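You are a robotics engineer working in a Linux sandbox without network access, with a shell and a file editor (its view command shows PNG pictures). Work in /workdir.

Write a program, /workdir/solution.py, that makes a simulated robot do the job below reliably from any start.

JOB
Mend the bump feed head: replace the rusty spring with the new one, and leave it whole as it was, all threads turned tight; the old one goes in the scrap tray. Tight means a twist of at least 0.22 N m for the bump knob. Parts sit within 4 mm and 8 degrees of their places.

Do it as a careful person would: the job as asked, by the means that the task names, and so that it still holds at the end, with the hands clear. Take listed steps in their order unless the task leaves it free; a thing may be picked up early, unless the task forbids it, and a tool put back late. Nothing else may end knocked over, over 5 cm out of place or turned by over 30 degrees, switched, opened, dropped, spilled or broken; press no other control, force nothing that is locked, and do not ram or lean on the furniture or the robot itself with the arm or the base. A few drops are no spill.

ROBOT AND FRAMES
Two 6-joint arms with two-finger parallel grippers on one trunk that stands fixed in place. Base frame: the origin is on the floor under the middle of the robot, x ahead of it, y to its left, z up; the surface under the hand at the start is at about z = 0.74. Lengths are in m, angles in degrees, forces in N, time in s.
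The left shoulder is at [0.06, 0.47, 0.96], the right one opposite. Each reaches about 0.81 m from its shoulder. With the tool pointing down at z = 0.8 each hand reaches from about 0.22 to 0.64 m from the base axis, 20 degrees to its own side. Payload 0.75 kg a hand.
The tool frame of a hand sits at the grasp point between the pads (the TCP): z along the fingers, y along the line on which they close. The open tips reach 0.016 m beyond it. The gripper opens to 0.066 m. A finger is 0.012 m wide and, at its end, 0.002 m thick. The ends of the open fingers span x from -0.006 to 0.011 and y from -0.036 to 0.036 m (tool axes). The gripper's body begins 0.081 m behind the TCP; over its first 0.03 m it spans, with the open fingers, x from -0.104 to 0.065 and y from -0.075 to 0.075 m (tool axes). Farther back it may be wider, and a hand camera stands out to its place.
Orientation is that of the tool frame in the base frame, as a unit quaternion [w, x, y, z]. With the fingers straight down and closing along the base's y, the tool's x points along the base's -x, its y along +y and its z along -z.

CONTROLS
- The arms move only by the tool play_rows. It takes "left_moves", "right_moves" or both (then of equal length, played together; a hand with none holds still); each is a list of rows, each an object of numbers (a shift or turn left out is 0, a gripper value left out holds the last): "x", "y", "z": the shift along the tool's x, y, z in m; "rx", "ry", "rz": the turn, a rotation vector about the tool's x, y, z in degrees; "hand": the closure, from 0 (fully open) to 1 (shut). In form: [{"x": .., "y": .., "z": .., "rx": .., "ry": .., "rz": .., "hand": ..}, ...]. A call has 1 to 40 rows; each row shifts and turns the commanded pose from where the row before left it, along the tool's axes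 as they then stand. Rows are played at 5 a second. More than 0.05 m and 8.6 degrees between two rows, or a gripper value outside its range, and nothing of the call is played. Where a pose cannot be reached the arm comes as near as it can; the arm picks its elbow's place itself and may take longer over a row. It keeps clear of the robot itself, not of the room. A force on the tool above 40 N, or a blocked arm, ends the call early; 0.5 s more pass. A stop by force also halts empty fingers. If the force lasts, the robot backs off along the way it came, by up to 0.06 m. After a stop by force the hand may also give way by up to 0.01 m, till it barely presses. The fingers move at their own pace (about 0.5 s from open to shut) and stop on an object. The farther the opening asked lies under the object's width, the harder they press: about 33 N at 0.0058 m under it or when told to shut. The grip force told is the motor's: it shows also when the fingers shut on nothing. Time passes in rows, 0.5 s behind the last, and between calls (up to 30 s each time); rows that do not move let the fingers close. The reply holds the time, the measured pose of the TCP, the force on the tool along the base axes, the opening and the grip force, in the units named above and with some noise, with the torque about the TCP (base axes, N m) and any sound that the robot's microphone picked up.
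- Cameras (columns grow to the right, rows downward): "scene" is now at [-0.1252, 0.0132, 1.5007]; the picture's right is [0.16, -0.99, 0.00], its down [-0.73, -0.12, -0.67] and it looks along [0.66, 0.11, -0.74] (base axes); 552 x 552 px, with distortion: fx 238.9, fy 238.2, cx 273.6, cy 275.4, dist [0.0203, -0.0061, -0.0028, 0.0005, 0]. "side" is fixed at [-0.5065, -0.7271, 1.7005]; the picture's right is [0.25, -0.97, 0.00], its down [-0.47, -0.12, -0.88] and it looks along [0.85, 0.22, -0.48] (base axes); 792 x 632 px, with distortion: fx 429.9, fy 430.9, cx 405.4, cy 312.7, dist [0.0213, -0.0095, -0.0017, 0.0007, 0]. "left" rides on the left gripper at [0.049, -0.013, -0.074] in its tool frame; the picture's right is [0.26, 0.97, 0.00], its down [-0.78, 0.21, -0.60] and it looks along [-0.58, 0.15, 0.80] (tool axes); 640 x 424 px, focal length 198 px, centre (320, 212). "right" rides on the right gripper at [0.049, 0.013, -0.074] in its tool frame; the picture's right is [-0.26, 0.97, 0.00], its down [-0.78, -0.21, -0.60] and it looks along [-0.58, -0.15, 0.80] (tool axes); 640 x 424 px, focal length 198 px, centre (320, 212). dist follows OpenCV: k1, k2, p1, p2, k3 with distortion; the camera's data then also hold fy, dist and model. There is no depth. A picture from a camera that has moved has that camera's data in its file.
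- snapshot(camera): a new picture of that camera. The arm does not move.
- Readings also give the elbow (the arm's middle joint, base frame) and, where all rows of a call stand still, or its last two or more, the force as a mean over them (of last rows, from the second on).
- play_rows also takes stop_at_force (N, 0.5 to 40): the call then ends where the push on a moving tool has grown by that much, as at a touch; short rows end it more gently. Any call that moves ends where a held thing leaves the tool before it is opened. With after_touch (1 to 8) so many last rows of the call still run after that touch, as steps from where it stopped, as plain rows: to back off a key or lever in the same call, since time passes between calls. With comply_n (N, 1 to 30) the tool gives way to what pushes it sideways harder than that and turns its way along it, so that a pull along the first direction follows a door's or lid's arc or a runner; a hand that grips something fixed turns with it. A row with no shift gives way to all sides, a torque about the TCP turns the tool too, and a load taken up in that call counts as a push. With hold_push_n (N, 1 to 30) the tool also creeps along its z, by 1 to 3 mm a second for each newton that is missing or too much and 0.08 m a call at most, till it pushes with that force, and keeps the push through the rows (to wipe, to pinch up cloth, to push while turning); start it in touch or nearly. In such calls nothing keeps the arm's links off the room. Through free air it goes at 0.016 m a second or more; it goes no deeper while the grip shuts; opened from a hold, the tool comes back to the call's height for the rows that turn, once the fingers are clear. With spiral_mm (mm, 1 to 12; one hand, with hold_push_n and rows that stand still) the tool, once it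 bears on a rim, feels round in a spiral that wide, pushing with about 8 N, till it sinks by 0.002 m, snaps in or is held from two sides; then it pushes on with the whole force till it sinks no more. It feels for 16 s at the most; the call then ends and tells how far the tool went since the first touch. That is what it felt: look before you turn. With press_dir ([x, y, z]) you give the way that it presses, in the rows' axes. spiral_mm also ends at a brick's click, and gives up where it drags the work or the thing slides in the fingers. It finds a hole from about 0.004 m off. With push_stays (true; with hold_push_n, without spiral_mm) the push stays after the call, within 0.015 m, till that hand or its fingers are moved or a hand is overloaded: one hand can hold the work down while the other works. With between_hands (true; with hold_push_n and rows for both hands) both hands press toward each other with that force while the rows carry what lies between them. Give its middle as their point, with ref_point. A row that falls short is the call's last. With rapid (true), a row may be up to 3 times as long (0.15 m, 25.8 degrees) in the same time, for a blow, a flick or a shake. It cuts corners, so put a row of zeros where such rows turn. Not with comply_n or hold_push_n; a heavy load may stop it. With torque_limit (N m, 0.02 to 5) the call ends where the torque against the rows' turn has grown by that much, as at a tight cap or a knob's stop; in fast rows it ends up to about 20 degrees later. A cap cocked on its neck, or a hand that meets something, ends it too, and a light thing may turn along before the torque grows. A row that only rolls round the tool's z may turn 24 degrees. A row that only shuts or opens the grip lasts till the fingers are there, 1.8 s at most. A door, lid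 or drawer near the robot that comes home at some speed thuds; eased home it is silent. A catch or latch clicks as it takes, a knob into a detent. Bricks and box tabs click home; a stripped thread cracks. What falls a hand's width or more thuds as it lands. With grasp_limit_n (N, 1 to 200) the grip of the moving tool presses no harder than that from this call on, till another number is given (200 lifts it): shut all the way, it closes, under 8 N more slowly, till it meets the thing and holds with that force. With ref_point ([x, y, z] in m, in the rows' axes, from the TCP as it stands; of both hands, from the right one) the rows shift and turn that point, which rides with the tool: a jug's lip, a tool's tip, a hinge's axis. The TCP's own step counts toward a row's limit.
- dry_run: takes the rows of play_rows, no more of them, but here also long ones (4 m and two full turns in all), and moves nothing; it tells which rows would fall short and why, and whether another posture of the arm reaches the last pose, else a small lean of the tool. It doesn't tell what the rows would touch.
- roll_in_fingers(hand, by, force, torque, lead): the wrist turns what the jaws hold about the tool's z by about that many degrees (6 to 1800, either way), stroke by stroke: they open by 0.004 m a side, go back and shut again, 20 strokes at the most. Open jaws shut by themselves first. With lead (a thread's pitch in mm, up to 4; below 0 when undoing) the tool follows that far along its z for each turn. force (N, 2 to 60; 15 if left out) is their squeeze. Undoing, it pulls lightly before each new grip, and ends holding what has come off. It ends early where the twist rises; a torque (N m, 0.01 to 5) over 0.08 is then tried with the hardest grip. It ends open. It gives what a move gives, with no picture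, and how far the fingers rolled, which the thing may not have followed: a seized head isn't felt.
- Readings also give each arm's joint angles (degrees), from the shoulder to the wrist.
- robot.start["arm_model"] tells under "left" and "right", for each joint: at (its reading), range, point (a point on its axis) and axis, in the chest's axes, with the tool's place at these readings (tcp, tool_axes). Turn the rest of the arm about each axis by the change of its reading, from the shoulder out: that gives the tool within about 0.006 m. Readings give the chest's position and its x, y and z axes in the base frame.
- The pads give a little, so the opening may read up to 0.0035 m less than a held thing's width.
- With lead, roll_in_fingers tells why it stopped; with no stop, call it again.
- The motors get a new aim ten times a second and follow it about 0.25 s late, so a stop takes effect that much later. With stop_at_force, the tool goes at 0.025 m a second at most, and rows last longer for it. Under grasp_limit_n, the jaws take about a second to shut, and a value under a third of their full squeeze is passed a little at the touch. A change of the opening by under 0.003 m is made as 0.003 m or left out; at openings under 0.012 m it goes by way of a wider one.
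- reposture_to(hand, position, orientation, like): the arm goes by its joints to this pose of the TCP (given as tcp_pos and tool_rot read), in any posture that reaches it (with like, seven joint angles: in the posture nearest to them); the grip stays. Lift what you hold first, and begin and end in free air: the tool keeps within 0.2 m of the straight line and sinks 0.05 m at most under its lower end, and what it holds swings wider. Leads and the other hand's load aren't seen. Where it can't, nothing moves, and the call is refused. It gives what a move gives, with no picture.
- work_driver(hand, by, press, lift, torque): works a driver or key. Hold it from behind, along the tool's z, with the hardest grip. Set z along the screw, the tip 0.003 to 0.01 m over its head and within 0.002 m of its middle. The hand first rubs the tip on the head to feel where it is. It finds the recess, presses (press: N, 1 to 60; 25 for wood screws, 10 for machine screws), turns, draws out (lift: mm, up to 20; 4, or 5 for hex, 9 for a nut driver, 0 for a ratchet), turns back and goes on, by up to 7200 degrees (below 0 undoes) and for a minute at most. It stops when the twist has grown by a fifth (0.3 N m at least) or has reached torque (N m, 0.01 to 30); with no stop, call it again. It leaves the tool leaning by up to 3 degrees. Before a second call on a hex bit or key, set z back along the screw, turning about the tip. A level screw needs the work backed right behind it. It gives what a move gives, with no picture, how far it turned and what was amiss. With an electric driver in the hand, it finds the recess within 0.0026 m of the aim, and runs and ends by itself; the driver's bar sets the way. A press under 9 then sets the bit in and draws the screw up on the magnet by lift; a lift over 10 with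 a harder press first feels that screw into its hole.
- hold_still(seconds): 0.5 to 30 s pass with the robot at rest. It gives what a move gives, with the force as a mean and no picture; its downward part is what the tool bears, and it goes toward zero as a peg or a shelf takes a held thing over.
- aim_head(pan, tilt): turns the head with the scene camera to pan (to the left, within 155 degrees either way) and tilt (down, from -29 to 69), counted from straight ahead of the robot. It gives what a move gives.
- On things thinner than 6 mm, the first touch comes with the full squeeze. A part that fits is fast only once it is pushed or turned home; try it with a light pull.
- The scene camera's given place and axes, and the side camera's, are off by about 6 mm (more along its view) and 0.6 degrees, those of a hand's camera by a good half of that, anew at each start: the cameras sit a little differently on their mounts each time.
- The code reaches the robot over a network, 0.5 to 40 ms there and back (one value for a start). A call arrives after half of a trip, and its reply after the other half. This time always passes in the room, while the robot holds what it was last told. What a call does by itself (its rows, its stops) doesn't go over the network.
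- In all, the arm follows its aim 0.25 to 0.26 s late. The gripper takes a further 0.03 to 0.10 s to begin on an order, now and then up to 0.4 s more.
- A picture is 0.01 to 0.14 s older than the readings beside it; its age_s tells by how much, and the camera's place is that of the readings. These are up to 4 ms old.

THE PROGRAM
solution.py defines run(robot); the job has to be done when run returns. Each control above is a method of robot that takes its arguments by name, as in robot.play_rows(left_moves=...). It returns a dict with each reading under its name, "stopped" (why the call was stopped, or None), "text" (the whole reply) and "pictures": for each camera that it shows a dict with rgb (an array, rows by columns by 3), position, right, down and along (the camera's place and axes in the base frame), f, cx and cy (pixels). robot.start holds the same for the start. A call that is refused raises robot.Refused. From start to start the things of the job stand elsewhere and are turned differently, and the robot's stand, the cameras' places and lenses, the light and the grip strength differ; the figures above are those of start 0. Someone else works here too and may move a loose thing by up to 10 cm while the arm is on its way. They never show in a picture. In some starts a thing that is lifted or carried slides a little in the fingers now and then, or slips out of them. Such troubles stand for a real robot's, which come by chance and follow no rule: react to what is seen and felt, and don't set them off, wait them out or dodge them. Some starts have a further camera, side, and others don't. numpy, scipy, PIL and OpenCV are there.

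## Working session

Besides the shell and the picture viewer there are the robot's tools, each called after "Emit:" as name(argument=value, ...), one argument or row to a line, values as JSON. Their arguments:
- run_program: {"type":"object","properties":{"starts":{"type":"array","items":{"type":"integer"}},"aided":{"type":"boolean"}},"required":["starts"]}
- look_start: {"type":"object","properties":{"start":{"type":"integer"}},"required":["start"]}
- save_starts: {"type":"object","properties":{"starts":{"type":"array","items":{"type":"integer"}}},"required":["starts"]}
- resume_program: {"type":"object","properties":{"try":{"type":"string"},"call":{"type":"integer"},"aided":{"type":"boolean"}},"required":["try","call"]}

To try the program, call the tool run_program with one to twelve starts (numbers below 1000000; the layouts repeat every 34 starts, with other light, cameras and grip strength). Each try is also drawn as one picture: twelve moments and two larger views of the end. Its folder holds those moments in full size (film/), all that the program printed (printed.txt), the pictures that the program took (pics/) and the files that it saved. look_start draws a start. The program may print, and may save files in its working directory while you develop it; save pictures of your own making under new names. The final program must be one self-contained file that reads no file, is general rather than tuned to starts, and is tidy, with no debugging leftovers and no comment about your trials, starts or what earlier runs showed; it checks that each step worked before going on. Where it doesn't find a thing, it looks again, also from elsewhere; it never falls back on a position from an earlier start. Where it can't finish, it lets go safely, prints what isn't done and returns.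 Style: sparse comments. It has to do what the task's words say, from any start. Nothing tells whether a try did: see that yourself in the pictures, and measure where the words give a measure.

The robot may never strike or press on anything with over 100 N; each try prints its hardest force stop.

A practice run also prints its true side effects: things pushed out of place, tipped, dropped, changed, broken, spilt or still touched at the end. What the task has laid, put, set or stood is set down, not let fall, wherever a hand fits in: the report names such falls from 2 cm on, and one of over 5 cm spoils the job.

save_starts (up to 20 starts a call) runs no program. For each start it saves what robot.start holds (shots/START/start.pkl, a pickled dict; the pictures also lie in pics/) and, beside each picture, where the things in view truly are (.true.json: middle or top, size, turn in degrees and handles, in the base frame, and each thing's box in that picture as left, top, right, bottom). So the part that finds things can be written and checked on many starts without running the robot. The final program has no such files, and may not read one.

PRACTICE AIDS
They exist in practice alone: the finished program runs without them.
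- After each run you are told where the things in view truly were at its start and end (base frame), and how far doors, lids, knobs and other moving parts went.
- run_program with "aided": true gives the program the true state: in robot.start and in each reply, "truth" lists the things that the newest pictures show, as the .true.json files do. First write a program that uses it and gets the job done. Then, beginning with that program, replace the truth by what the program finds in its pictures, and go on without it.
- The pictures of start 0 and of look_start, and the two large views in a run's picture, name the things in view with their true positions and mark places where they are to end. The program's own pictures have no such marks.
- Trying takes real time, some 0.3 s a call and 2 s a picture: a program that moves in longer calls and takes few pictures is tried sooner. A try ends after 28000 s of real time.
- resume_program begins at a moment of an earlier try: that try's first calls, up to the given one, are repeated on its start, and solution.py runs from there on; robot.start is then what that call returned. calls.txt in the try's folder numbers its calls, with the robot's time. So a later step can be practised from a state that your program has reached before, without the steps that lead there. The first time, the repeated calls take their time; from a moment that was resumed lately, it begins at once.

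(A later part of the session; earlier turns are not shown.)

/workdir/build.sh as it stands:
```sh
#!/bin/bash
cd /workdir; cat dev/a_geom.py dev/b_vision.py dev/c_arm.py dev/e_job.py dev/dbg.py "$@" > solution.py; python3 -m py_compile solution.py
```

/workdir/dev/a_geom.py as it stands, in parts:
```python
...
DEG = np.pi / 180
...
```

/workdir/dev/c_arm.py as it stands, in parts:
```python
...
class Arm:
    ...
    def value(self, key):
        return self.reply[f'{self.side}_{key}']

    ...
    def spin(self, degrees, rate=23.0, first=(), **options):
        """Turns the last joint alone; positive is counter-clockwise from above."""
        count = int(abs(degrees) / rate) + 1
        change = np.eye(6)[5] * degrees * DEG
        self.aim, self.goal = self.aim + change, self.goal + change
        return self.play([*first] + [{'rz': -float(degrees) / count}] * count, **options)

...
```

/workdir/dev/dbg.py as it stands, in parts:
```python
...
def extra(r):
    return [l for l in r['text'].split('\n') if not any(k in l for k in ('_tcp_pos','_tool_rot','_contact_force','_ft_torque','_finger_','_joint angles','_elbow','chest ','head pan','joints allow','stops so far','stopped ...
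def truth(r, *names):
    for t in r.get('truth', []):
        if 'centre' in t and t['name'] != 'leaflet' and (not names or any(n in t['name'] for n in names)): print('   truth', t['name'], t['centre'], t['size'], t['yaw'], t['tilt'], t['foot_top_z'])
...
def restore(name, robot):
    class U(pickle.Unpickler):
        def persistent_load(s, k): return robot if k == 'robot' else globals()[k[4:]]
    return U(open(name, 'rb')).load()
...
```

```bash
cd /workdir && head -30 runs/014_start0/printed.txt | cut -c1-250; tail -12 runs/014_start0/calls.txt | cut -c1-300; ls runs/014_start0
```

```text
regrip l t436 p [421.1  78.9  88.2] F [0.3 2.  9.9] Tz -0.11 gap 51.7 31  
press l t436 p [421.2  78.9  88.1] F [-0.5  1.9 11.9] Tz -0.11 gap 51.7 32  
press l t437 p [421.3  78.8  88.1] F [-0.4  2.1 15.3] Tz -0.08 gap 51.7 31  
press l t438 p [421.5  78.7  88. ] F [-2.   3.2 17.6] Tz -0.08 gap 51.7 32  
press l t438 p [421.6  78.6  87.7] F [-4.2  5.2 22.5] Tz -0.04 gap 51.7 32  
press l t439 p [421.9  78.4  87.3] F [-4.2  6.1 23.9] Tz -0.04 gap 51.7 32  
press l t440 p [421.9  79.1  85.2] F [-5.6  8.7 25.9] Tz -0.11 gap 51.7 32  ['heard: snap']
press l t440 p [422.   78.9  85. ] F [-2.4  6.  29.3] Tz -0.15 gap 51.7 32  
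   truth head cover [0.42, 0.08, 0.812] [0.109, 0.109, 0.027] -91.0 0 [0.798, 0.825]
  see knob [318.3 178.7 739.9] 0.78 head 0.85 467 [-0.1  0.3  0.2 -0.   0.1 -0. ]
grasp knob l t449 p [318.  179.2  19.5] err [-0.3  0.5  1.2  0.2 -0.1] F [-3.9  3.7  3.7] Tz 0.05 gap 65.8 0  
shut l t451 p [318.  178.7  19.4] err [-0.3  0.1  1.   0.1 -0.1] F [-2.   1.7  5.2] Tz -0.04 gap 43.5 33  
  grip knob [-0.2  0.1 18. ] [1.7 0.3] 0.67 head 0.82 178 [-0.1 -0.1  0.1 -0.  -0.  -0. ]
over l t456 p [421.   77.9 132. ] err [ 0.8 -1.7  3.7 -0.2 -0. ] F [-1.3  2.1 -4.9] Tz -0.03 gap 43.5 33  
  grip knob [-0.4  0.3 18.2] [2.6 0.6] 0.69 head 0.83 180 [ 0.1 -0.   0.1 -0.  -0.1 -0. ]
over l t457 p [418.8  80.1 121.5] err [-1.2  0.8 -2.1  0.4  0.4] F [-4.8  6.1  0.4] Tz 0.03 gap 43.5 33  
  grip knob [-0.3  0.3 18.1] [3.  0.9] 0.75 head 0.8 177 [ 0.3  0.   0.3 -0.1 -0.  -0.1]
over l t460 p [421.1  81.  126.5] err [ 0.8  0.2  3.  -0.3 -0.3] F [ 8.4 -8.8 -2.4] Tz 0.05 gap 43.5 33  
  grip knob [-0.4  0.3 18.3] [3.3 0.8] 0.64 head 0.82 161 [ 0.3  0.1  0.2 -0.  -0.1  0. ]
over l t461 p [419.1  81.2 120.9] err [-1.2  0.4 -0.7  0.1  0.1] F [ 1.9 -0.1  4.4] Tz 0.01 gap 43.5 33  
    lower [ -0.4   0.1 102. ] short 1.6 [-1.   2.3  5.6] 
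    lower [ 0.7 -0.1 98.7] short 1.3 [ 2.6 -1.1  3.6] 
    lower [ 0.7 -0.1 98.6] short 4.2 [1.8 0.  8. ] 
   truth bump knob [0.42, 0.081, 0.85] [0.046, 0.046, 0.023] 97.0 4 [0.836, 0.863]
CALL t 463.6
    98.28 -162.1 0.08  
   truth bump knob [0.42, 0.08, 0.849] [0.046, 0.046, 0.023] 137.0 4 [0.836, 0.863]
shut l t476 p [421.8  79.3 118. ] err [ 1.8 -0.7  1.3 -0.3 -0.3] F [-0.5  3.6  3.9] Tz -0.1 gap 44.4 33  
    97.06 -158.1 0.09  
   truth bump knob [0.42, 0.08, 0.847] [0.046, 0.046, 0.023] 178.0 0 [0.836, 0.859]
517 538.2 s play_rows
518 538.2 s snapshot
519 538.9 s play_rows
520 542.8 s play_rows
521 543.7 s play_rows
522 545.2 s play_rows
523 548.5 s play_rows
524 548.5 s snapshot
525 549.4 s play_rows
526 550.3 s play_rows
527 551.2 s play_rows
528 551.3 s snapshot
01_see_knob.png
02_over_knob.png
03_over_knob.png
04_over_knob.png
05_over_knob.png
calls.txt
film
film.png
pics
printed.txt
solution.py
state.pkl
state_on.pkl
state_tight.pkl
```

View /workdir/runs/014_start0/film.png

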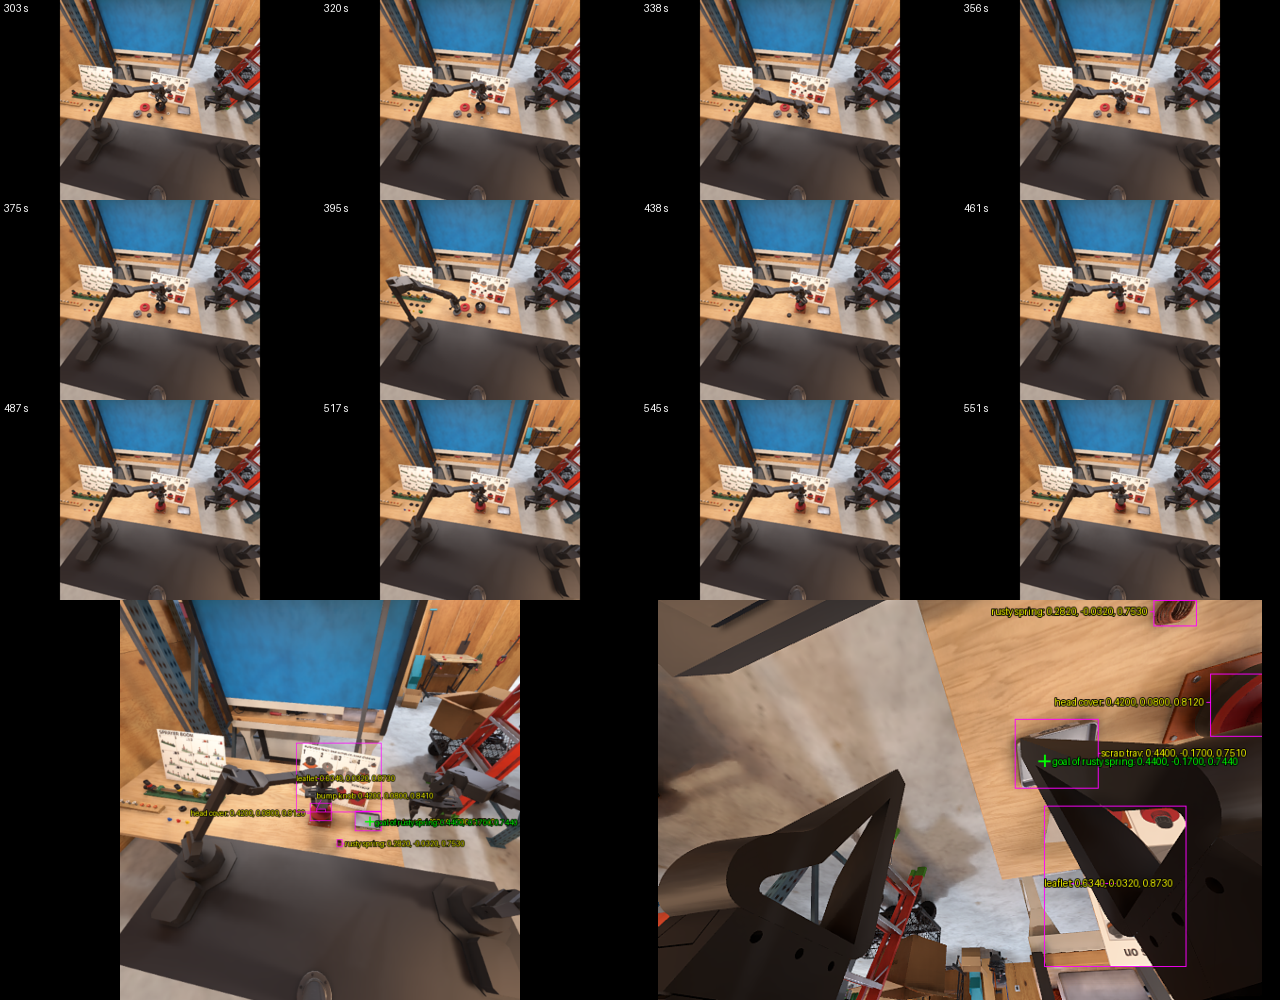

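```bash
cd /workdir
cat > dev/ex13.py <<'E'

def run(robot):
    J,=restore('/workdir/runs/014_start0/state.pkl',robot); L=J.main; H=J.head
    for k in range(14):
        L.spin(-2,2); print(round(L.aim[5]/DEG,1),round(L.q[5]/DEG,1),L.value('ft_torque')[2],round(L.gap*1e3,1),extra(L.reply),L.reply['stopped'])
        if k%3==2: truth(robot.snapshot(camera='left'),'knob')
        if 'crack' in L.reply['text']: break
    truth(robot.snapshot(camera='left'),'knob')
E
./build.sh dev/ex13.py
```

```text
(no output)
```

Emit:
resume_program(
  try="014_start0",
  call=528,
  aided=true,
)

```text
start 0: the program ran to its end; ended at 565 s after 19 calls; force stops 0; side effects: th knob is still touched; picture: runs/015_start0/film.png
truly, at the start (base frame, m): new spring middle [0.308, 0.045, 0.753], turned 14.0 degrees; head cover middle [0.42, 0.08, 0.812], turned -90.0 degrees; bump knob middle [0.42, 0.08, 0.841], turned -90.0 degrees; scrap tray top [0.44, -0.17, 0.744], turned -90.0 degrees; scrap tray middle [0.44, -0.17, 0.751], turned -90.0 degrees; leaflet middle [0.634, 0.032, 0.873], turned -99.0 degrees
truly, at the end (base frame, m): wound spool middle [0.419, 0.08, 0.805], turned -90.0 degrees; head cover middle [0.42, 0.08, 0.812], turned -91.0 degrees; bump knob middle [0.42, 0.08, 0.841], turned 114.0 degrees; rusty spring middle [0.282, -0.032, 0.753], turned -89.0 degrees; scrap tray top [0.44, -0.17, 0.744], turned -90.0 degrees; leaflet middle [0.634, 0.032, 0.873], turned -99.0 degrees; scrap tray middle [0.44, -0.17, 0.751], turned -90.0 degrees
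-127.8 -123.8 0.94 43.7  None
-129.8 -125.8 0.99 43.9  None
-131.8 -127.6 1.03 44.2  None
   truth bump knob [0.42, 0.08, 0.841] [0.046, 0.046, 0.023] 115.0 0 [0.829, 0.852]
-133.8 -129.9 0.97 44.2  None
-135.8 -132.0 0.97 44.4  None
-137.8 -134.3 0.65 44.2  None
   truth bump knob [0.42, 0.08, 0.841] [0.046, 0.046, 0.023] 114.0 0 [0.829, 0.852]
-139.8 -136.4 0.86 43.7  None
-141.8 -138.6 0.68 43.2  None
-143.8 -140.5 0.69 43.0  None
   truth bump knob [0.42, 0.08, 0.841] [0.046, 0.046, 0.023] 114.0 0 [0.829, 0.852]
-145.8 -142.0 0.93 42.8  None
-147.8 -143.5 1.12 42.8  None
-149.8 -146.1 0.94 42.6  None
   truth bump knob [0.42, 0.08, 0.841] [0.046, 0.046, 0.023] 114.0 0 [0.829, 0.852]
-151.8 -148.0 1.02 42.3  None
-153.8 -150.1 0.86 42.1  None
   truth bump knob [0.42, 0.08, 0.841] [0.046, 0.046, 0.023] 114.0 0 [0.829, 0.852]
```

```bash
cd /workdir
ls v | tail -40; cat summ.py | head -40; python3 summ.py | cut -c1-220; cat ortho.py
```

```text
a.png
b.png
g0.png
g1.png
g10.png
g11.png
g12.png
g13.png
g14.png
g15.png
g16.png
g17.png
g18.png
g19.png
g2.png
g20.png
g21.png
g22.png
g3.png
g4.png
g5.png
g6.png
g7.png
g8.png
g9.png
m.png
m_scene0.png
m_scene1.png
m_scene2.png
import json,pickle,glob,os,sys
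for s in range(34):
    T={}
    for f in sorted(glob.glob(f'shots/{s}/pics/*.true.json')):
        for t in json.load(open(f))['things']:
            if 'centre' in t: T[t['name']]=t
    d=pickle.load(open(f'shots/{s}/start.pkl','rb'))
    print(s,list(d['pictures']),d['left_tcp_pos'],d['right_tcp_pos'],d.get('head pan, tilt'), d.get('chest position'))
    for n,t in T.items(): print('     ',n,t['centre'],t['size'],t['yaw'],t['tilt'],t['foot_top_z'])
0 ['scene', 'right', 'left', 'side'] [0.3063, 0.1784, 1.0592] [0.3242, -0.1396, 1.0436] [9.2, 47.9] [-0.0001, -0.0001, 0.9599]
      new spring [0.308, 0.045, 0.753] [0.024, 0.024, 0.026] 14.0 0 [0.74, 0.766]
      head cover [0.42, 0.08, 0.812] [0.109, 0.109, 0.027] -90.0 0 [0.798, 0.825]
      bump knob [0.42, 0.08, 0.841] [0.046, 0.046, 0.023] -90.0 0 [0.829, 0.852]
      scrap tray [0.44, -0.17, 0.751] [0.13, 0.1, 0.022] -90.0 0 [0.74, 0.762]
      leaflet [0.634, 0.032, 0.873] [0.42, 0.193, 0.265] -99.0 0 [0.74, 1.005]
1 ['scene', 'right', 'left', 'side'] [0.4001, 0.4498, 1.0339] [0.2869, -0.0169, 1.0412] [-1.4, 54.2] [0.0002, -0.0001, 0.96]
      new spring [0.324, 0.281, 0.753] [0.024, 0.024, 0.026] 113.0 0 [0.74, 0.766]
      wound spool [0.37, 0.18, 0.805] [0.082, 0.082, 0.05] -90.0 0 [0.78, 0.829]
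      head cover [0.37, 0.18, 0.812] [0.109, 0.109, 0.027] -90.0 0 [0.798, 0.825]
      bump knob [0.37, 0.18, 0.841] [0.046, 0.046, 0.023] -90.0 0 [0.829, 0.852]
      scrap tray [0.39, -0.07, 0.751] [0.13, 0.1, 0.022] -90.0 0 [0.74, 0.762]
      leaflet [0.643, 0.122, 0.873] [0.42, 0.193, 0.265] -90.0 0 [0.74, 1.005]
2 ['scene', 'right', 'left', 'side'] [0.3222, 0.1471, 1.0634] [0.2734, -0.0943, 1.0609] [-3.4, 45.8] [0.0001, 0.0001, 0.96]
      new spring [0.315, -0.104, 0.753] [0.024, 0.024, 0.026] -65.0 0 [0.74, 0.766]
      head cover [0.47, 0.08, 0.812] [0.109, 0.109, 0.027] -90.0 0 [0.798, 0.825]
      bump knob [0.47, 0.08, 0.841] [0.046, 0.046, 0.023] -90.0 0 [0.829, 0.852]
      scrap tray [0.495, -0.05, 0.751] [0.13, 0.1, 0.022] -19.0 0 [0.74, 0.762]
3 ['scene', 'right', 'left', 'side'] [0.3283, 0.1324, 1.0344] [0.3741, -0.1838, 0.9997] [-0.8, 47.8] [0.0001, -0.0, 0.96]
      new spring [0.448, -0.006, 0.753] [0.024, 0.024, 0.026] 73.0 0 [0.74, 0.766]
      wound spool [0.37, 0.08, 0.805] [0.082, 0.082, 0.05] -90.0 0 [0.78, 0.829]
      head cover [0.37, 0.08, 0.812] [0.109, 0.109, 0.027] -90.0 0 [0.798, 0.825]
      bump knob [0.37, 0.08, 0.841] [0.046, 0.046, 0.023] -90.0 0 [0.829, 0.852]
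      scrap tray [0.39, -0.17, 0.751] [0.13, 0.1, 0.022] -90.0 0 [0.74, 0.762]
      leaflet [0.616, 0.011, 0.873] [0.42, 0.193, 0.265] -100.0 0 [0.74, 1.005]
4 ['scene', 'right', 'left', 'side'] [0.2796, 0.2178, 1.1247] [0.3422, -0.0858, 0.9987] [8.4, 58.9] [-0.0001, 0.0001, 0.9602]
      new spring [0.369, 0.234, 0.753] [0.024, 0.024, 0.026] -176.0 0 [0.74, 0.766]
      head cover [0.47, 0.13, 0.812] [0.109, 0.109, 0.027] -90.0 0 [0.798, 0.825]
      bump knob [0.47, 0.13, 0.841] [0.046, 0.046, 0.023] -90.0 0 [0.829, 0.852]
      scrap tray [0.49, -0.12, 0.751] [0.13, 0.1, 0.022] -90.0 0 [0.74, 0.762]
5 ['scene', 'right', 'left', 'side'] [0.3368, 0.3918, 1.0654] [0.2861, -0.0257, 1.0395] None [-0.0001, -0.0002, 0.9599]
      new spring [0.312, 0.134, 0.753] [0.024, 0.024, 0.026] 141.0 0 [0.74, 0.766]
      head cover [0.42, 0.23, 0.812] [0.109, 0.109, 0.027] -90.0 0 [0.798, 0.825]
      bump knob [0.42, 0.23, 0.841] [0.046, 0.046, 0.023] -90.0 0 [0.829, 0.852]
      scrap tray [0.44, -0.02, 0.751] [0.13, 0.1, 0.022] -90.0 0 [0.74, 0.762]
      leaflet [0.67, 0.33, 0.873] [0.42, 0.193, 0.265] -75.0 0 [0.74, 1.005]
6 ['scene', 'right', 'left', 'side'] [0.3517, 0.2906, 1.0748] [0.3507, -0.0208, 0.9975] [-6.4, 57.8] [-0.0001, 0.0, 0.9601]
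      new spring [0.294, 0.148, 0.753] [0.024, 0.024, 0.026] -173.0 0 [0.74, 0.766]
      head cover [0.42, 0.18, 0.812] [0.109, 0.109, 0.027] -90.0 0 [0.798, 0.825]
      bump knob [0.42, 0.18, 0.841] [0.046, 0.046, 0.023] -90.0 0 [0.829, 0.852]
      scrap tray [0.44, -0.07, 0.751] [0.13, 0.1, 0.022] -90.0 0 [0.74, 0.762]
      leaflet [0.676, 0.13, 0.873] [0.42, 0.193, 0.265] -102.0 0 [0.74, 1.005]
7 ['scene', 'right', 'left', 'side'] [0.3469, 0.2333, 1.028] [0.3408, -0.0905, 0.9988] [14.7, 66.0] [0.0001, 0.0, 0.9599]
      new spring [0.485, 0.02, 0.753] [0.024, 0.024, 0.026] -45.0 0 [0.74, 0.766]
      wound spool [0.42, 0.13, 0.805] [0.082, 0.082, 0.05] -90.0 0 [0.78, 0.829]
      head cover [0.42, 0.13, 0.812] [0.109, 0.109, 0.027] -90.0 0 [0.798, 0.825]
      bump knob [0.42, 0.13, 0.841] [0.046, 0.046, 0.023] -90.0 0 [0.829, 0.852]
      scrap tray [0.347, -0.063, 0.751] [0.13, 0.1, 0.022] -110.0 0 [0.74, 0.762]
      leaflet [0.685, 0.227, 0.873] [0.42, 0.193, 0.265] -98.0 0 [0.74, 1.005]
8 ['scene', 'right', 'left', 'side'] [0.2815, 0.0656, 1.0532] [0.3485, -0.2312, 1.0876] None [-0.0, 0.0, 0.9601]
      new spring [0.366, -0.085, 0.753] [0.024, 0.024, 0.026] -67.0 0 [0.74, 0.766]
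      head cover [0.42, 0.03, 0.812] [0.109, 0.109, 0.027] -90.0 0 [0.798, 0.825]
      bump knob [0.42, 0.03, 0.841] [0.046, 0.046, 0.023] -90.0 0 [0.829, 0.852]
      scrap tray [0.44, -0.22, 0.751] [0.13, 0.1, 0.022] -90.0 0 [0.74, 0.762]
      leaflet [0.672, 0.096, 0.873] [0.42, 0.193, 0.265] -74.0 0 [0.74, 1.005]
9 ['scene', 'right', 'left', 'side'] [0.3064, 0.1786, 1.1076] [0.334, -0.1122, 0.9991] [-3.0, 55.0] [0.0001, -0.0001, 0.96]
      new spring [0.31, 0.118, 0.753] [0.024, 0.024, 0.026] -150.0 0 [0.74, 0.766]
      head cover [0.42, 0.08, 0.812] [0.109, 0.109, 0.027] -90.0 0 [0.798, 0.825]
      bump knob [0.42, 0.08, 0.841] [0.046, 0.046, 0.023] -90.0 0 [0.829, 0.852]
      scrap tray [0.44, -0.17, 0.751] [0.13, 0.1, 0.022] -90.0 0 [0.74, 0.762]
      leaflet [0.67, 0.0, 0.873] [0.42, 0.193, 0.265] -88.0 0 [0.74, 1.005]
10 ['scene', 'right', 'left', 'side'] [0.2944, 0.1976, 1.1276] [0.2848, -0.043, 1.0565] [6.4, 46.2] [0.0001, -0.0, 0.96]
      new spring [0.3, 0.032, 0.753] [0.024, 0.024, 0.026] 86.0 0 [0.74, 0.766]
      head cover [0.37, 0.18, 0.812] [0.109, 0.109, 0.027] -90.0 0 [0.798, 0.825]
      bump knob [0.37, 0.18, 0.841] [0.046, 0.046, 0.023] -90.0 0 [0.829, 0.852]
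      scrap tray [0.39, -0.07, 0.751] [0.13, 0.1, 0.022] -90.0 0 [0.74, 0.762]
      leaflet [0.609, 0.211, 0.873] [0.42, 0.193, 0.265] -105.0 0 [0.74, 1.005]
11 ['scene', 'right', 'left', 'side'] [0.3418, 0.2424, 1.0858] [0.3467, -0.0595, 1.0262] [-11.6, 58.8] [-0.0001, 0.0, 0.9599]
      new spring [0.283, 0.009, 0.753] [0.024, 0.024, 0.026] 71.0 0 [0.74, 0.766]
      head cover [0.37, 0.13, 0.812] [0.109, 0.109, 0.027] -90.0 0 [0.798, 0.825]
      bump knob [0.37, 0.13, 0.841] [0.046, 0.046, 0.023] -90.0 0 [0.829, 0.852]
      scrap tray [0.39, -0.12, 0.751] [0.13, 0.1, 0.022] -90.0 0 [0.74, 0.762]
      leaflet [0.632, 0.191, 0.873] [0.42, 0.193, 0.265] -78.0 0 [0.74, 1.005]
12 ['scene', 'right', 'left', 'side'] [0.3545, 0.2216, 1.0595] [0.2823, -0.0566, 1.0402] [-0.7, 52.5] [0.0001, -0.0001, 0.9599]
      new spring [0.386, -0.008, 0.753] [0.024, 0.024, 0.026] 170.0 0 [0.74, 0.766]
      head cover [0.37, 0.13, 0.812] [0.109, 0.109, 0.027] -90.0 0 [0.798, 0.825]
      bump knob [0.37, 0.13, 0.841] [0.046, 0.046, 0.023] -90.0 0 [0.829, 0.852]
      scrap tray [0.39, -0.12, 0.751] [0.13, 0.1, 0.022] -90.0 0 [0.74, 0.762]
      leaflet [0.591, 0.232, 0.873] [0.42, 0.193, 0.265] -90.0 0 [0.74, 1.005]
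13 ['scene', 'right', 'left', 'side'] [0.3014, 0.1854, 1.1139] [0.2816, -0.0618, 1.0585] [3.3, 48.4] [0.0002, -0.0002, 0.9599]
      new spring [0.402, -0.008, 0.753] [0.024, 0.024, 0.026] 157.0 0 [0.74, 0.766]
      head cover [0.37, 0.13, 0.812] [0.109, 0.109, 0.027] -90.0 0 [0.798, 0.825]
      bump knob [0.37, 0.13, 0.841] [0.046, 0.046, 0.023] -90.0 0 [0.829, 0.852]
      scrap tray [0.39, -0.12, 0.751] [0.13, 0.1, 0.022] -90.0 0 [0.74, 0.762]
      leaflet [0.586, 0.225, 0.873] [0.42, 0.193, 0.265] -86.0 0 [0.74, 1.005]
14 ['scene', 'right', 'left', 'side'] [0.3246, 0.1397, 1.0391] [0.2641, -0.1187, 1.0852] [1.0, 63.2] [0.0001, -0.0, 0.96]
      new spring [0.322, -0.182, 0.753] [0.024, 0.024, 0.026] 151.0 0 [0.74, 0.766]
      head cover [0.42, 0.08, 0.812] [0.109, 0.109, 0.027] -90.0 0 [0.798, 0.825]
      bump knob [0.42, 0.08, 0.841] [0.046, 0.046, 0.023] -90.0 0 [0.829, 0.852]
      scrap tray [0.44, -0.17, 0.751] [0.13, 0.1, 0.022] -90.0 0 [0.74, 0.762]
      leaflet [0.652, 0.026, 0.873] [0.42, 0.193, 0.265] -90.0 0 [0.74, 1.005]
15 ['scene', 'right', 'left', 'side'] [0.3657, 0.2027, 1.023] [0.3293, -0.1269, 1.0422] None [0.0, -0.0, 0.96]
      new spring [0.359, -0.034, 0.753] [0.024, 0.024, 0.026] -124.0 0 [0.74, 0.766]
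      head cover [0.42, 0.08, 0.812] [0.109, 0.109, 0.027] -90.0 0 [0.798, 0.825]
      bump knob [0.42, 0.08, 0.841] [0.046, 0.046, 0.023] -90.0 0 [0.829, 0.852]
      scrap tray [0.44, -0.17, 0.751] [0.13, 0.1, 0.022] -90.0 0 [0.74, 0.762]
      leaflet [0.654, 0.131, 0.873] [0.42, 0.193, 0.265] -77.0 0 [0.74, 1.005]
16 ['scene', 'right', 'left', 'side'] [0.3037, 0.1836, 1.1] [0.3294, -0.1269, 0.9993] [7.2, 59.0] [0.0001, 0.0001, 0.9601]
      new spring [0.301, 0.101, 0.753] [0.024, 0.024, 0.026] 154.0 0 [0.74, 0.766]
      head cover [0.42, 0.08, 0.812] [0.109, 0.109, 0.027] -90.0 0 [0.798, 0.825]
      bump knob [0.42, 0.08, 0.841] [0.046, 0.046, 0.023] -90.0 0 [0.829, 0.852]
      scrap tray [0.419, -0.066, 0.751] [0.13, 0.1, 0.022] -101.0 0 [0.74, 0.762]
      leaflet [0.669, 0.054, 0.873] [0.42, 0.193, 0.265] -74.0 0 [0.74, 1.005]
17 ['scene', 'right', 'left', 'side'] [0.3461, 0.2349, 1.0566] [0.28, -0.0691, 1.0598] [6.0, 53.5] [-0.0, -0.0, 0.9599]
      new spring [0.412, -0.018, 0.753] [0.024, 0.024, 0.026] 110.0 0 [0.74, 0.766]
      head cover [0.37, 0.13, 0.812] [0.109, 0.109, 0.027] -90.0 0 [0.798, 0.825]
      bump knob [0.37, 0.13, 0.841] [0.046, 0.046, 0.023] -90.0 0 [0.829, 0.852]
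      scrap tray [0.39, -0.12, 0.751] [0.13, 0.1, 0.022] -90.0 0 [0.74, 0.762]
      leaflet [0.606, 0.063, 0.873] [0.42, 0.193, 0.265] -94.0 0 [0.74, 1.005]
18 ['scene', 'right', 'left', 'side'] [0.3782, 0.2648, 1.0464] [0.3471, -0.0564, 0.9978] [0.8, 54.2] [0.0002, -0.0001, 0.9599]
      new spring [0.445, -0.089, 0.753] [0.024, 0.024, 0.026] 104.0 0 [0.74, 0.766]
      wound spool [0.47, 0.23, 0.805] [0.082, 0.082, 0.05] -90.0 0 [0.78, 0.829]
      head cover [0.47, 0.23, 0.812] [0.109, 0.109, 0.027] -90.0 0 [0.798, 0.825]
      bump knob [0.47, 0.23, 0.841] [0.046, 0.046, 0.023] -90.0 0 [0.829, 0.852]
      scrap tray [0.463, 0.117, 0.751] [0.13, 0.1, 0.022] -180.0 0 [0.74, 0.762]
      leaflet [0.674, 0.116, 0.873] [0.42, 0.193, 0.265] -93.0 0 [0.74, 1.005]
19 ['scene', 'right', 'left', 'side'] [0.3177, 0.1564, 1.0226] [0.3377, -0.1026, 1.0303] [10.6, 53.2] [0.0001, 0.0001, 0.9602]
      new spring [0.376, 0.025, 0.753] [0.024, 0.024, 0.026] -117.0 0 [0.74, 0.766]
      head cover [0.42, 0.13, 0.812] [0.109, 0.109, 0.027] -90.0 0 [0.798, 0.825]
      bump knob [0.42, 0.13, 0.841] [0.046, 0.046, 0.023] -90.0 0 [0.829, 0.852]
      scrap tray [0.44, -0.12, 0.751] [0.13, 0.1, 0.022] -90.0 0 [0.74, 0.762]
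      leaflet [0.687, 0.101, 0.873] [0.42, 0.193, 0.265] -96.0 0 [0.74, 1.005]
20 ['scene', 'right', 'left', 'side'] [0.3466, 0.0677, 1.0196] [0.363, -0.2063, 1.0489] [-15.2, 40.4] [0.0001, 0.0, 0.9602]
      new spring [0.478, 0.077, 0.753] [0.024, 0.024, 0.026] 172.0 0 [0.74, 0.766]
      wound spool [0.47, -0.07, 0.805] [0.082, 0.082, 0.05] -90.0 0 [0.78, 0.829]
      head cover [0.47, -0.07, 0.812] [0.109, 0.109, 0.027] -90.0 0 [0.798, 0.825]
      bump knob [0.47, -0.07, 0.841] [0.046, 0.046, 0.023] -90.0 0 [0.829, 0.852]
      scrap tray [0.485, -0.201, 0.751] [0.13, 0.1, 0.022] 163.0 0 [0.74, 0.762]
      leaflet [0.72, -0.023, 0.873] [0.42, 0.193, 0.265] -81.0 0 [0.74, 1.005]
21 ['scene', 'right', 'left', 'side'] [0.3175, 0.1562, 1.0655] [0.335, -0.1092, 0.9988] [5.7, 49.0] [-0.0001, 0.0, 0.9599]
      new spring [0.456, -0.011, 0.753] [0.024, 0.024, 0.026] -20.0 0 [0.74, 0.766]
      wound spool [0.42, 0.13, 0.805] [0.082, 0.082, 0.05] -90.0 0 [0.78, 0.829]
      head cover [0.42, 0.13, 0.812] [0.109, 0.109, 0.027] -90.0 0 [0.798, 0.825]
      bump knob [0.42, 0.13, 0.841] [0.046, 0.046, 0.023] -90.0 0 [0.829, 0.852]
      scrap tray [0.344, -0.085, 0.751] [0.13, 0.1, 0.022] 174.0 0 [0.74, 0.762]
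      leaflet [0.618, 0.027, 0.873] [0.42, 0.193, 0.265] -87.0 0 [0.74, 1.005]
22 ['scene', 'right', 'left', 'side'] [0.2902, 0.2036, 1.1209] [0.2775, -0.0801, 1.0543] [-2.7, 46.5] [-0.0, 0.0, 0.9601]
      new spring [0.458, 0.146, 0.753] [0.024, 0.024, 0.026] 60.0 0 [0.74, 0.766]
      wound spool [0.37, 0.08, 0.805] [0.082, 0.082, 0.05] -90.0 0 [0.78, 0.829]
      head cover [0.37, 0.08, 0.812] [0.109, 0.109, 0.027] -90.0 0 [0.798, 0.825]
      bump knob [0.37, 0.08, 0.841] [0.046, 0.046, 0.023] -90.0 0 [0.829, 0.852]
      scrap tray [0.39, -0.17, 0.751] [0.13, 0.1, 0.022] -90.0 0 [0.74, 0.762]
      leaflet [0.611, 0.122, 0.873] [0.42, 0.193, 0.265] -93.0 0 [0.74, 1.005]
23 ['scene', 'right', 'left', 'side'] [0.3763, 0.1796, 0.9994] [0.3375, -0.1006, 1.0262] [-12.1, 63.5] [0.0001, -0.0, 0.9599]
      new spring [0.284, -0.014, 0.753] [0.024, 0.024, 0.026] 144.0 0 [0.74, 0.766]
      head cover [0.37, 0.08, 0.812] [0.109, 0.109, 0.027] -90.0 0 [0.798, 0.825]
      bump knob [0.37, 0.08, 0.841] [0.046, 0.046, 0.023] -90.0 0 [0.829, 0.852]
      scrap tray [0.39, -0.17, 0.751] [0.13, 0.1, 0.022] -90.0 0 [0.74, 0.762]
      leaflet [0.641, 0.056, 0.873] [0.42, 0.193, 0.265] -93.0 0 [0.74, 1.005]
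24 ['scene', 'right', 'left', 'side'] [0.4148, 0.2864, 1.038] [0.3503, -0.0264, 0.9978] [9.2, 60.3] [-0.0001, 0.0001, 0.96]
      new spring [0.361, 0.075, 0.753] [0.024, 0.024, 0.026] 148.0 0 [0.74, 0.766]
      wound spool [0.42, 0.18, 0.805] [0.082, 0.082, 0.05] -90.0 0 [0.78, 0.829]
      head cover [0.42, 0.18, 0.812] [0.109, 0.109, 0.027] -90.0 0 [0.798, 0.825]
      bump knob [0.42, 0.18, 0.841] [0.046, 0.046, 0.023] -90.0 0 [0.829, 0.852]
      scrap tray [0.44, -0.07, 0.751] [0.13, 0.1, 0.022] -90.0 0 [0.74, 0.762]
      leaflet [0.614, 0.294, 0.873] [0.42, 0.193, 0.265] -86.0 0 [0.74, 1.005]
25 ['scene', 'right', 'left', 'side'] [0.3529, 0.03, 1.0319] [0.3389, -0.2974, 1.1307] [-20.8, 53.0] [0.0001, -0.0001, 0.9601]
      new spring [0.549, -0.176, 0.753] [0.024, 0.024, 0.026] -135.0 0 [0.74, 0.766]
      head cover [0.495, -0.099, 0.812] [0.109, 0.109, 0.027] -135.0 0 [0.798, 0.825]
      bump knob [0.495, -0.099, 0.841] [0.046, 0.046, 0.023] -135.0 0 [0.829, 0.852]
      scrap tray [0.352, -0.13, 0.751] [0.13, 0.1, 0.022] 134.0 0 [0.74, 0.762]
      leaflet [0.626, -0.353, 0.873] [0.42, 0.193, 0.265] -141.0 0 [0.74, 1.005]
26 ['scene', 'right', 'left', 'side'] [0.3647, 0.2971, 1.1066] [0.287, 0.0038, 0.9976] [0.9, 62.3] [-0.0001, -0.0001, 0.9601]
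      new spring [0.302, 0.173, 0.753] [0.024, 0.024, 0.026] 4.0 0 [0.74, 0.766]
      head cover [0.42, 0.18, 0.812] [0.109, 0.109, 0.027] -90.0 0 [0.798, 0.825]
      bump knob [0.42, 0.18, 0.841] [0.046, 0.046, 0.023] -90.0 0 [0.829, 0.852]
      scrap tray [0.432, 0.035, 0.751] [0.13, 0.1, 0.022] -47.0 0 [0.74, 0.762]
      leaflet [0.651, 0.149, 0.873] [0.42, 0.193, 0.265] -92.0 0 [0.74, 1.005]
27 ['scene', 'right', 'left', 'side'] [0.3706, 0.1935, 1.0266] [0.3786, -0.1745, 0.9996] [-11.2, 49.9] [0.0, -0.0002, 0.96]
      new spring [0.49, 0.15, 0.753] [0.024, 0.024, 0.026] 130.0 0 [0.74, 0.766]
      head cover [0.42, 0.03, 0.812] [0.109, 0.109, 0.027] -90.0 0 [0.798, 0.825]
      bump knob [0.42, 0.03, 0.841] [0.046, 0.046, 0.023] -90.0 0 [0.829, 0.852]
      scrap tray [0.44, -0.22, 0.751] [0.13, 0.1, 0.022] -90.0 0 [0.74, 0.762]
      leaflet [0.695, -0.009, 0.873] [0.42, 0.193, 0.265] -95.0 0 [0.74, 1.005]
28 ['scene', 'right', 'left', 'side'] [0.3059, 0.1784, 1.0715] [0.3255, -0.1365, 1.027] [-9.6, 54.7] [-0.0001, 0.0001, 0.96]
      new spring [0.314, 0.018, 0.753] [0.024, 0.024, 0.026] -89.0 0 [0.74, 0.766]
      head cover [0.42, 0.08, 0.812] [0.109, 0.109, 0.027] -90.0 0 [0.798, 0.825]
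      bump knob [0.42, 0.08, 0.841] [0.046, 0.046, 0.023] -90.0 0 [0.829, 0.852]
      scrap tray [0.44, -0.17, 0.751] [0.13, 0.1, 0.022] -90.0 0 [0.74, 0.762]
      leaflet [0.69, 0.165, 0.873] [0.42, 0.193, 0.265] -75.0 0 [0.74, 1.005]
29 ['scene', 'right', 'left', 'side'] [0.2949, 0.1975, 1.1065] [0.3498, -0.0351, 0.9977] [6.0, 61.8] [0.0002, -0.0001, 0.9601]
      new spring [0.35, 0.067, 0.753] [0.024, 0.024, 0.026] 26.0 0 [0.74, 0.766]
      wound spool [0.37, 0.18, 0.805] [0.082, 0.082, 0.05] -90.0 0 [0.78, 0.829]
      head cover [0.37, 0.18, 0.812] [0.109, 0.109, 0.027] -90.0 0 [0.798, 0.825]
      bump knob [0.37, 0.18, 0.841] [0.046, 0.046, 0.023] -90.0 0 [0.829, 0.852]
      scrap tray [0.39, -0.07, 0.751] [0.13, 0.1, 0.022] -90.0 0 [0.74, 0.762]
      leaflet [0.606, 0.147, 0.873] [0.42, 0.193, 0.265] -91.0 0 [0.74, 1.005]
30 ['scene', 'right', 'left', 'side'] [0.3659, 0.2018, 1.0212] [0.2729, -0.0964, 1.0734] [10.1, 52.6] [-0.0, 0.0001, 0.9597]
      new spring [0.287, 0.003, 0.753] [0.024, 0.024, 0.026] 34.0 0 [0.74, 0.766]
      head cover [0.37, 0.13, 0.812] [0.109, 0.109, 0.027] -90.0 0 [0.798, 0.825]
      bump knob [0.37, 0.13, 0.841] [0.046, 0.046, 0.023] -90.0 0 [0.829, 0.852]
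      leaflet [0.568, 0.012, 0.873] [0.42, 0.193, 0.265] -86.0 0 [0.74, 1.005]
      scrap tray [0.39, -0.12, 0.751] [0.13, 0.1, 0.022] -90.0 0 [0.74, 0.762]
31 ['scene', 'right', 'left', 'side'] [0.353, 0.3395, 1.1314] [0.2877, -0.0029, 1.0541] None [0.0001, -0.0001, 0.9599]
      new spring [0.529, 0.285, 0.753] [0.024, 0.024, 0.026] -131.0 0 [0.74, 0.766]
      head cover [0.47, 0.18, 0.812] [0.109, 0.109, 0.027] -90.0 0 [0.798, 0.825]
      bump knob [0.47, 0.18, 0.841] [0.046, 0.046, 0.023] -90.0 0 [0.829, 0.852]
      scrap tray [0.49, -0.07, 0.751] [0.13, 0.1, 0.022] -90.0 0 [0.74, 0.762]
32 ['scene', 'right', 'left', 'side'] [0.338, 0.2466, 1.087] [0.3351, -0.1097, 0.9988] [-9.1, 66.5] [-0.0001, 0.0001, 0.9601]
      new spring [0.285, -0.01, 0.753] [0.024, 0.024, 0.026] -165.0 0 [0.74, 0.766]
      wound spool [0.37, 0.13, 0.805] [0.082, 0.082, 0.05] -90.0 0 [0.78, 0.829]
      head cover [0.37, 0.13, 0.812] [0.109, 0.109, 0.027] -90.0 0 [0.798, 0.825]
      bump knob [0.37, 0.13, 0.841] [0.046, 0.046, 0.023] -90.0 0 [0.829, 0.852]
      scrap tray [0.39, -0.12, 0.751] [0.13, 0.1, 0.022] -90.0 0 [0.74, 0.762]
      leaflet [0.638, 0.068, 0.873] [0.42, 0.193, 0.265] -100.0 0 [0.74, 1.005]
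33 ['scene', 'right', 'left', 'side'] [0.326, 0.3863, 1.037] [0.3953, -0.4706, 1.0342] None [-0.0001, 0.0001, 0.9601]
      new spring [0.364, 0.372, 0.753] [0.024, 0.024, 0.026] 26.0 0 [0.74, 0.766]
      head cover [0.37, 0.23, 0.812] [0.109, 0.109, 0.027] -90.0 0 [0.798, 0.825]
      bump knob [0.37, 0.23, 0.841] [0.046, 0.046, 0.023] -90.0 0 [0.829, 0.852]
      leaflet [0.651, 0.219, 0.873] [0.42, 0.193, 0.265] -85.0 0 [0.74, 1.005]
import pickle,json,glob,sys,numpy as np,cv2
exec(open('dev/a_geom.py').read()+open('dev/b_vision.py').read())
def things(s):
    T={}
    for f in sorted(glob.glob(f'shots/{s}/pics/*.true.json')):
        for t in json.load(open(f))['things']:
            if 'centre' in t: T[t['name']]=t
    return T
if __name__=='__main__':
  ims=[]
  for s in range(int(sys.argv[1]),int(sys.argv[2])):
    d=pickle.load(open(f'shots/{s}/start.pkl','rb')); T=things(s)
    res=.003; xs=np.arange(.8,.1,-res); ys=np.arange(.62,-.55,-res); X,Y=np.meshgrid(xs,ys,indexing='ij'); P=np.stack([X,Y,0*X+TABLE],-1)
    out=np.zeros(X.shape+(3,),np.uint8); best=np.full(X.shape,9.)
    for side in ('left','right'):
        p=Picture(d['pictures'][side]); w,x,y,z=d[side+'_tool_rot']; tool=frame(d[side+'_tcp_pos'],Rotation.from_quat([x,y,z,w]).as_matrix())
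        p.hide_fingers(inverse(tool)@p.pose,.066); uv=p.project(P); ok=p.shows(uv.reshape(-1,2)).reshape(X.shape)
        im=cv2.remap(p.rgb,uv.astype(np.float32),None,cv2.INTER_LINEAR); dist=norm(P-p.pose[:3,3],axis=2); k=ok&(dist<best); out[k]=im[k]; best[k]=dist[k]
    out=out[:,:,::-1].copy(); px=lambda q:(int((.62-q[1])/res),int((.8-q[0])/res))
    for n,t in T.items():
        c,sz=np.array(t['centre'][:2]),np.array(t['size'][:2])/2; R=yawed(t['yaw'])[:2,:2]
        if 'knob' not in n: cv2.polylines(out,[np.array([px(c+R@(sz*k)) for k in ((1,1),(1,-1),(-1,-1),(-1,1))])],True,(0,255,0),1)
    for y in (.47,-.47): cv2.circle(out,px((.06,y)),int(.59/res),(255,255,0),1)
    cv2.putText(out,str(s),(4,20),0,.7,(0,255,255),2); ims.append(cv2.copyMakeBorder(out,0,3,0,3,0,value=(255,255,255)))
  while len(ims)%4: ims.append(0*ims[0])
  cv2.imwrite(sys.argv[3],np.vstack([np.hstack(ims[i:i+4]) for i in range(0,len(ims),4)]))
```

```bash
cd /workdir && python3 ortho.py 0 16 v/a.png && python3 ortho.py 16 34 v/b.png
```

```text
(no output)
```

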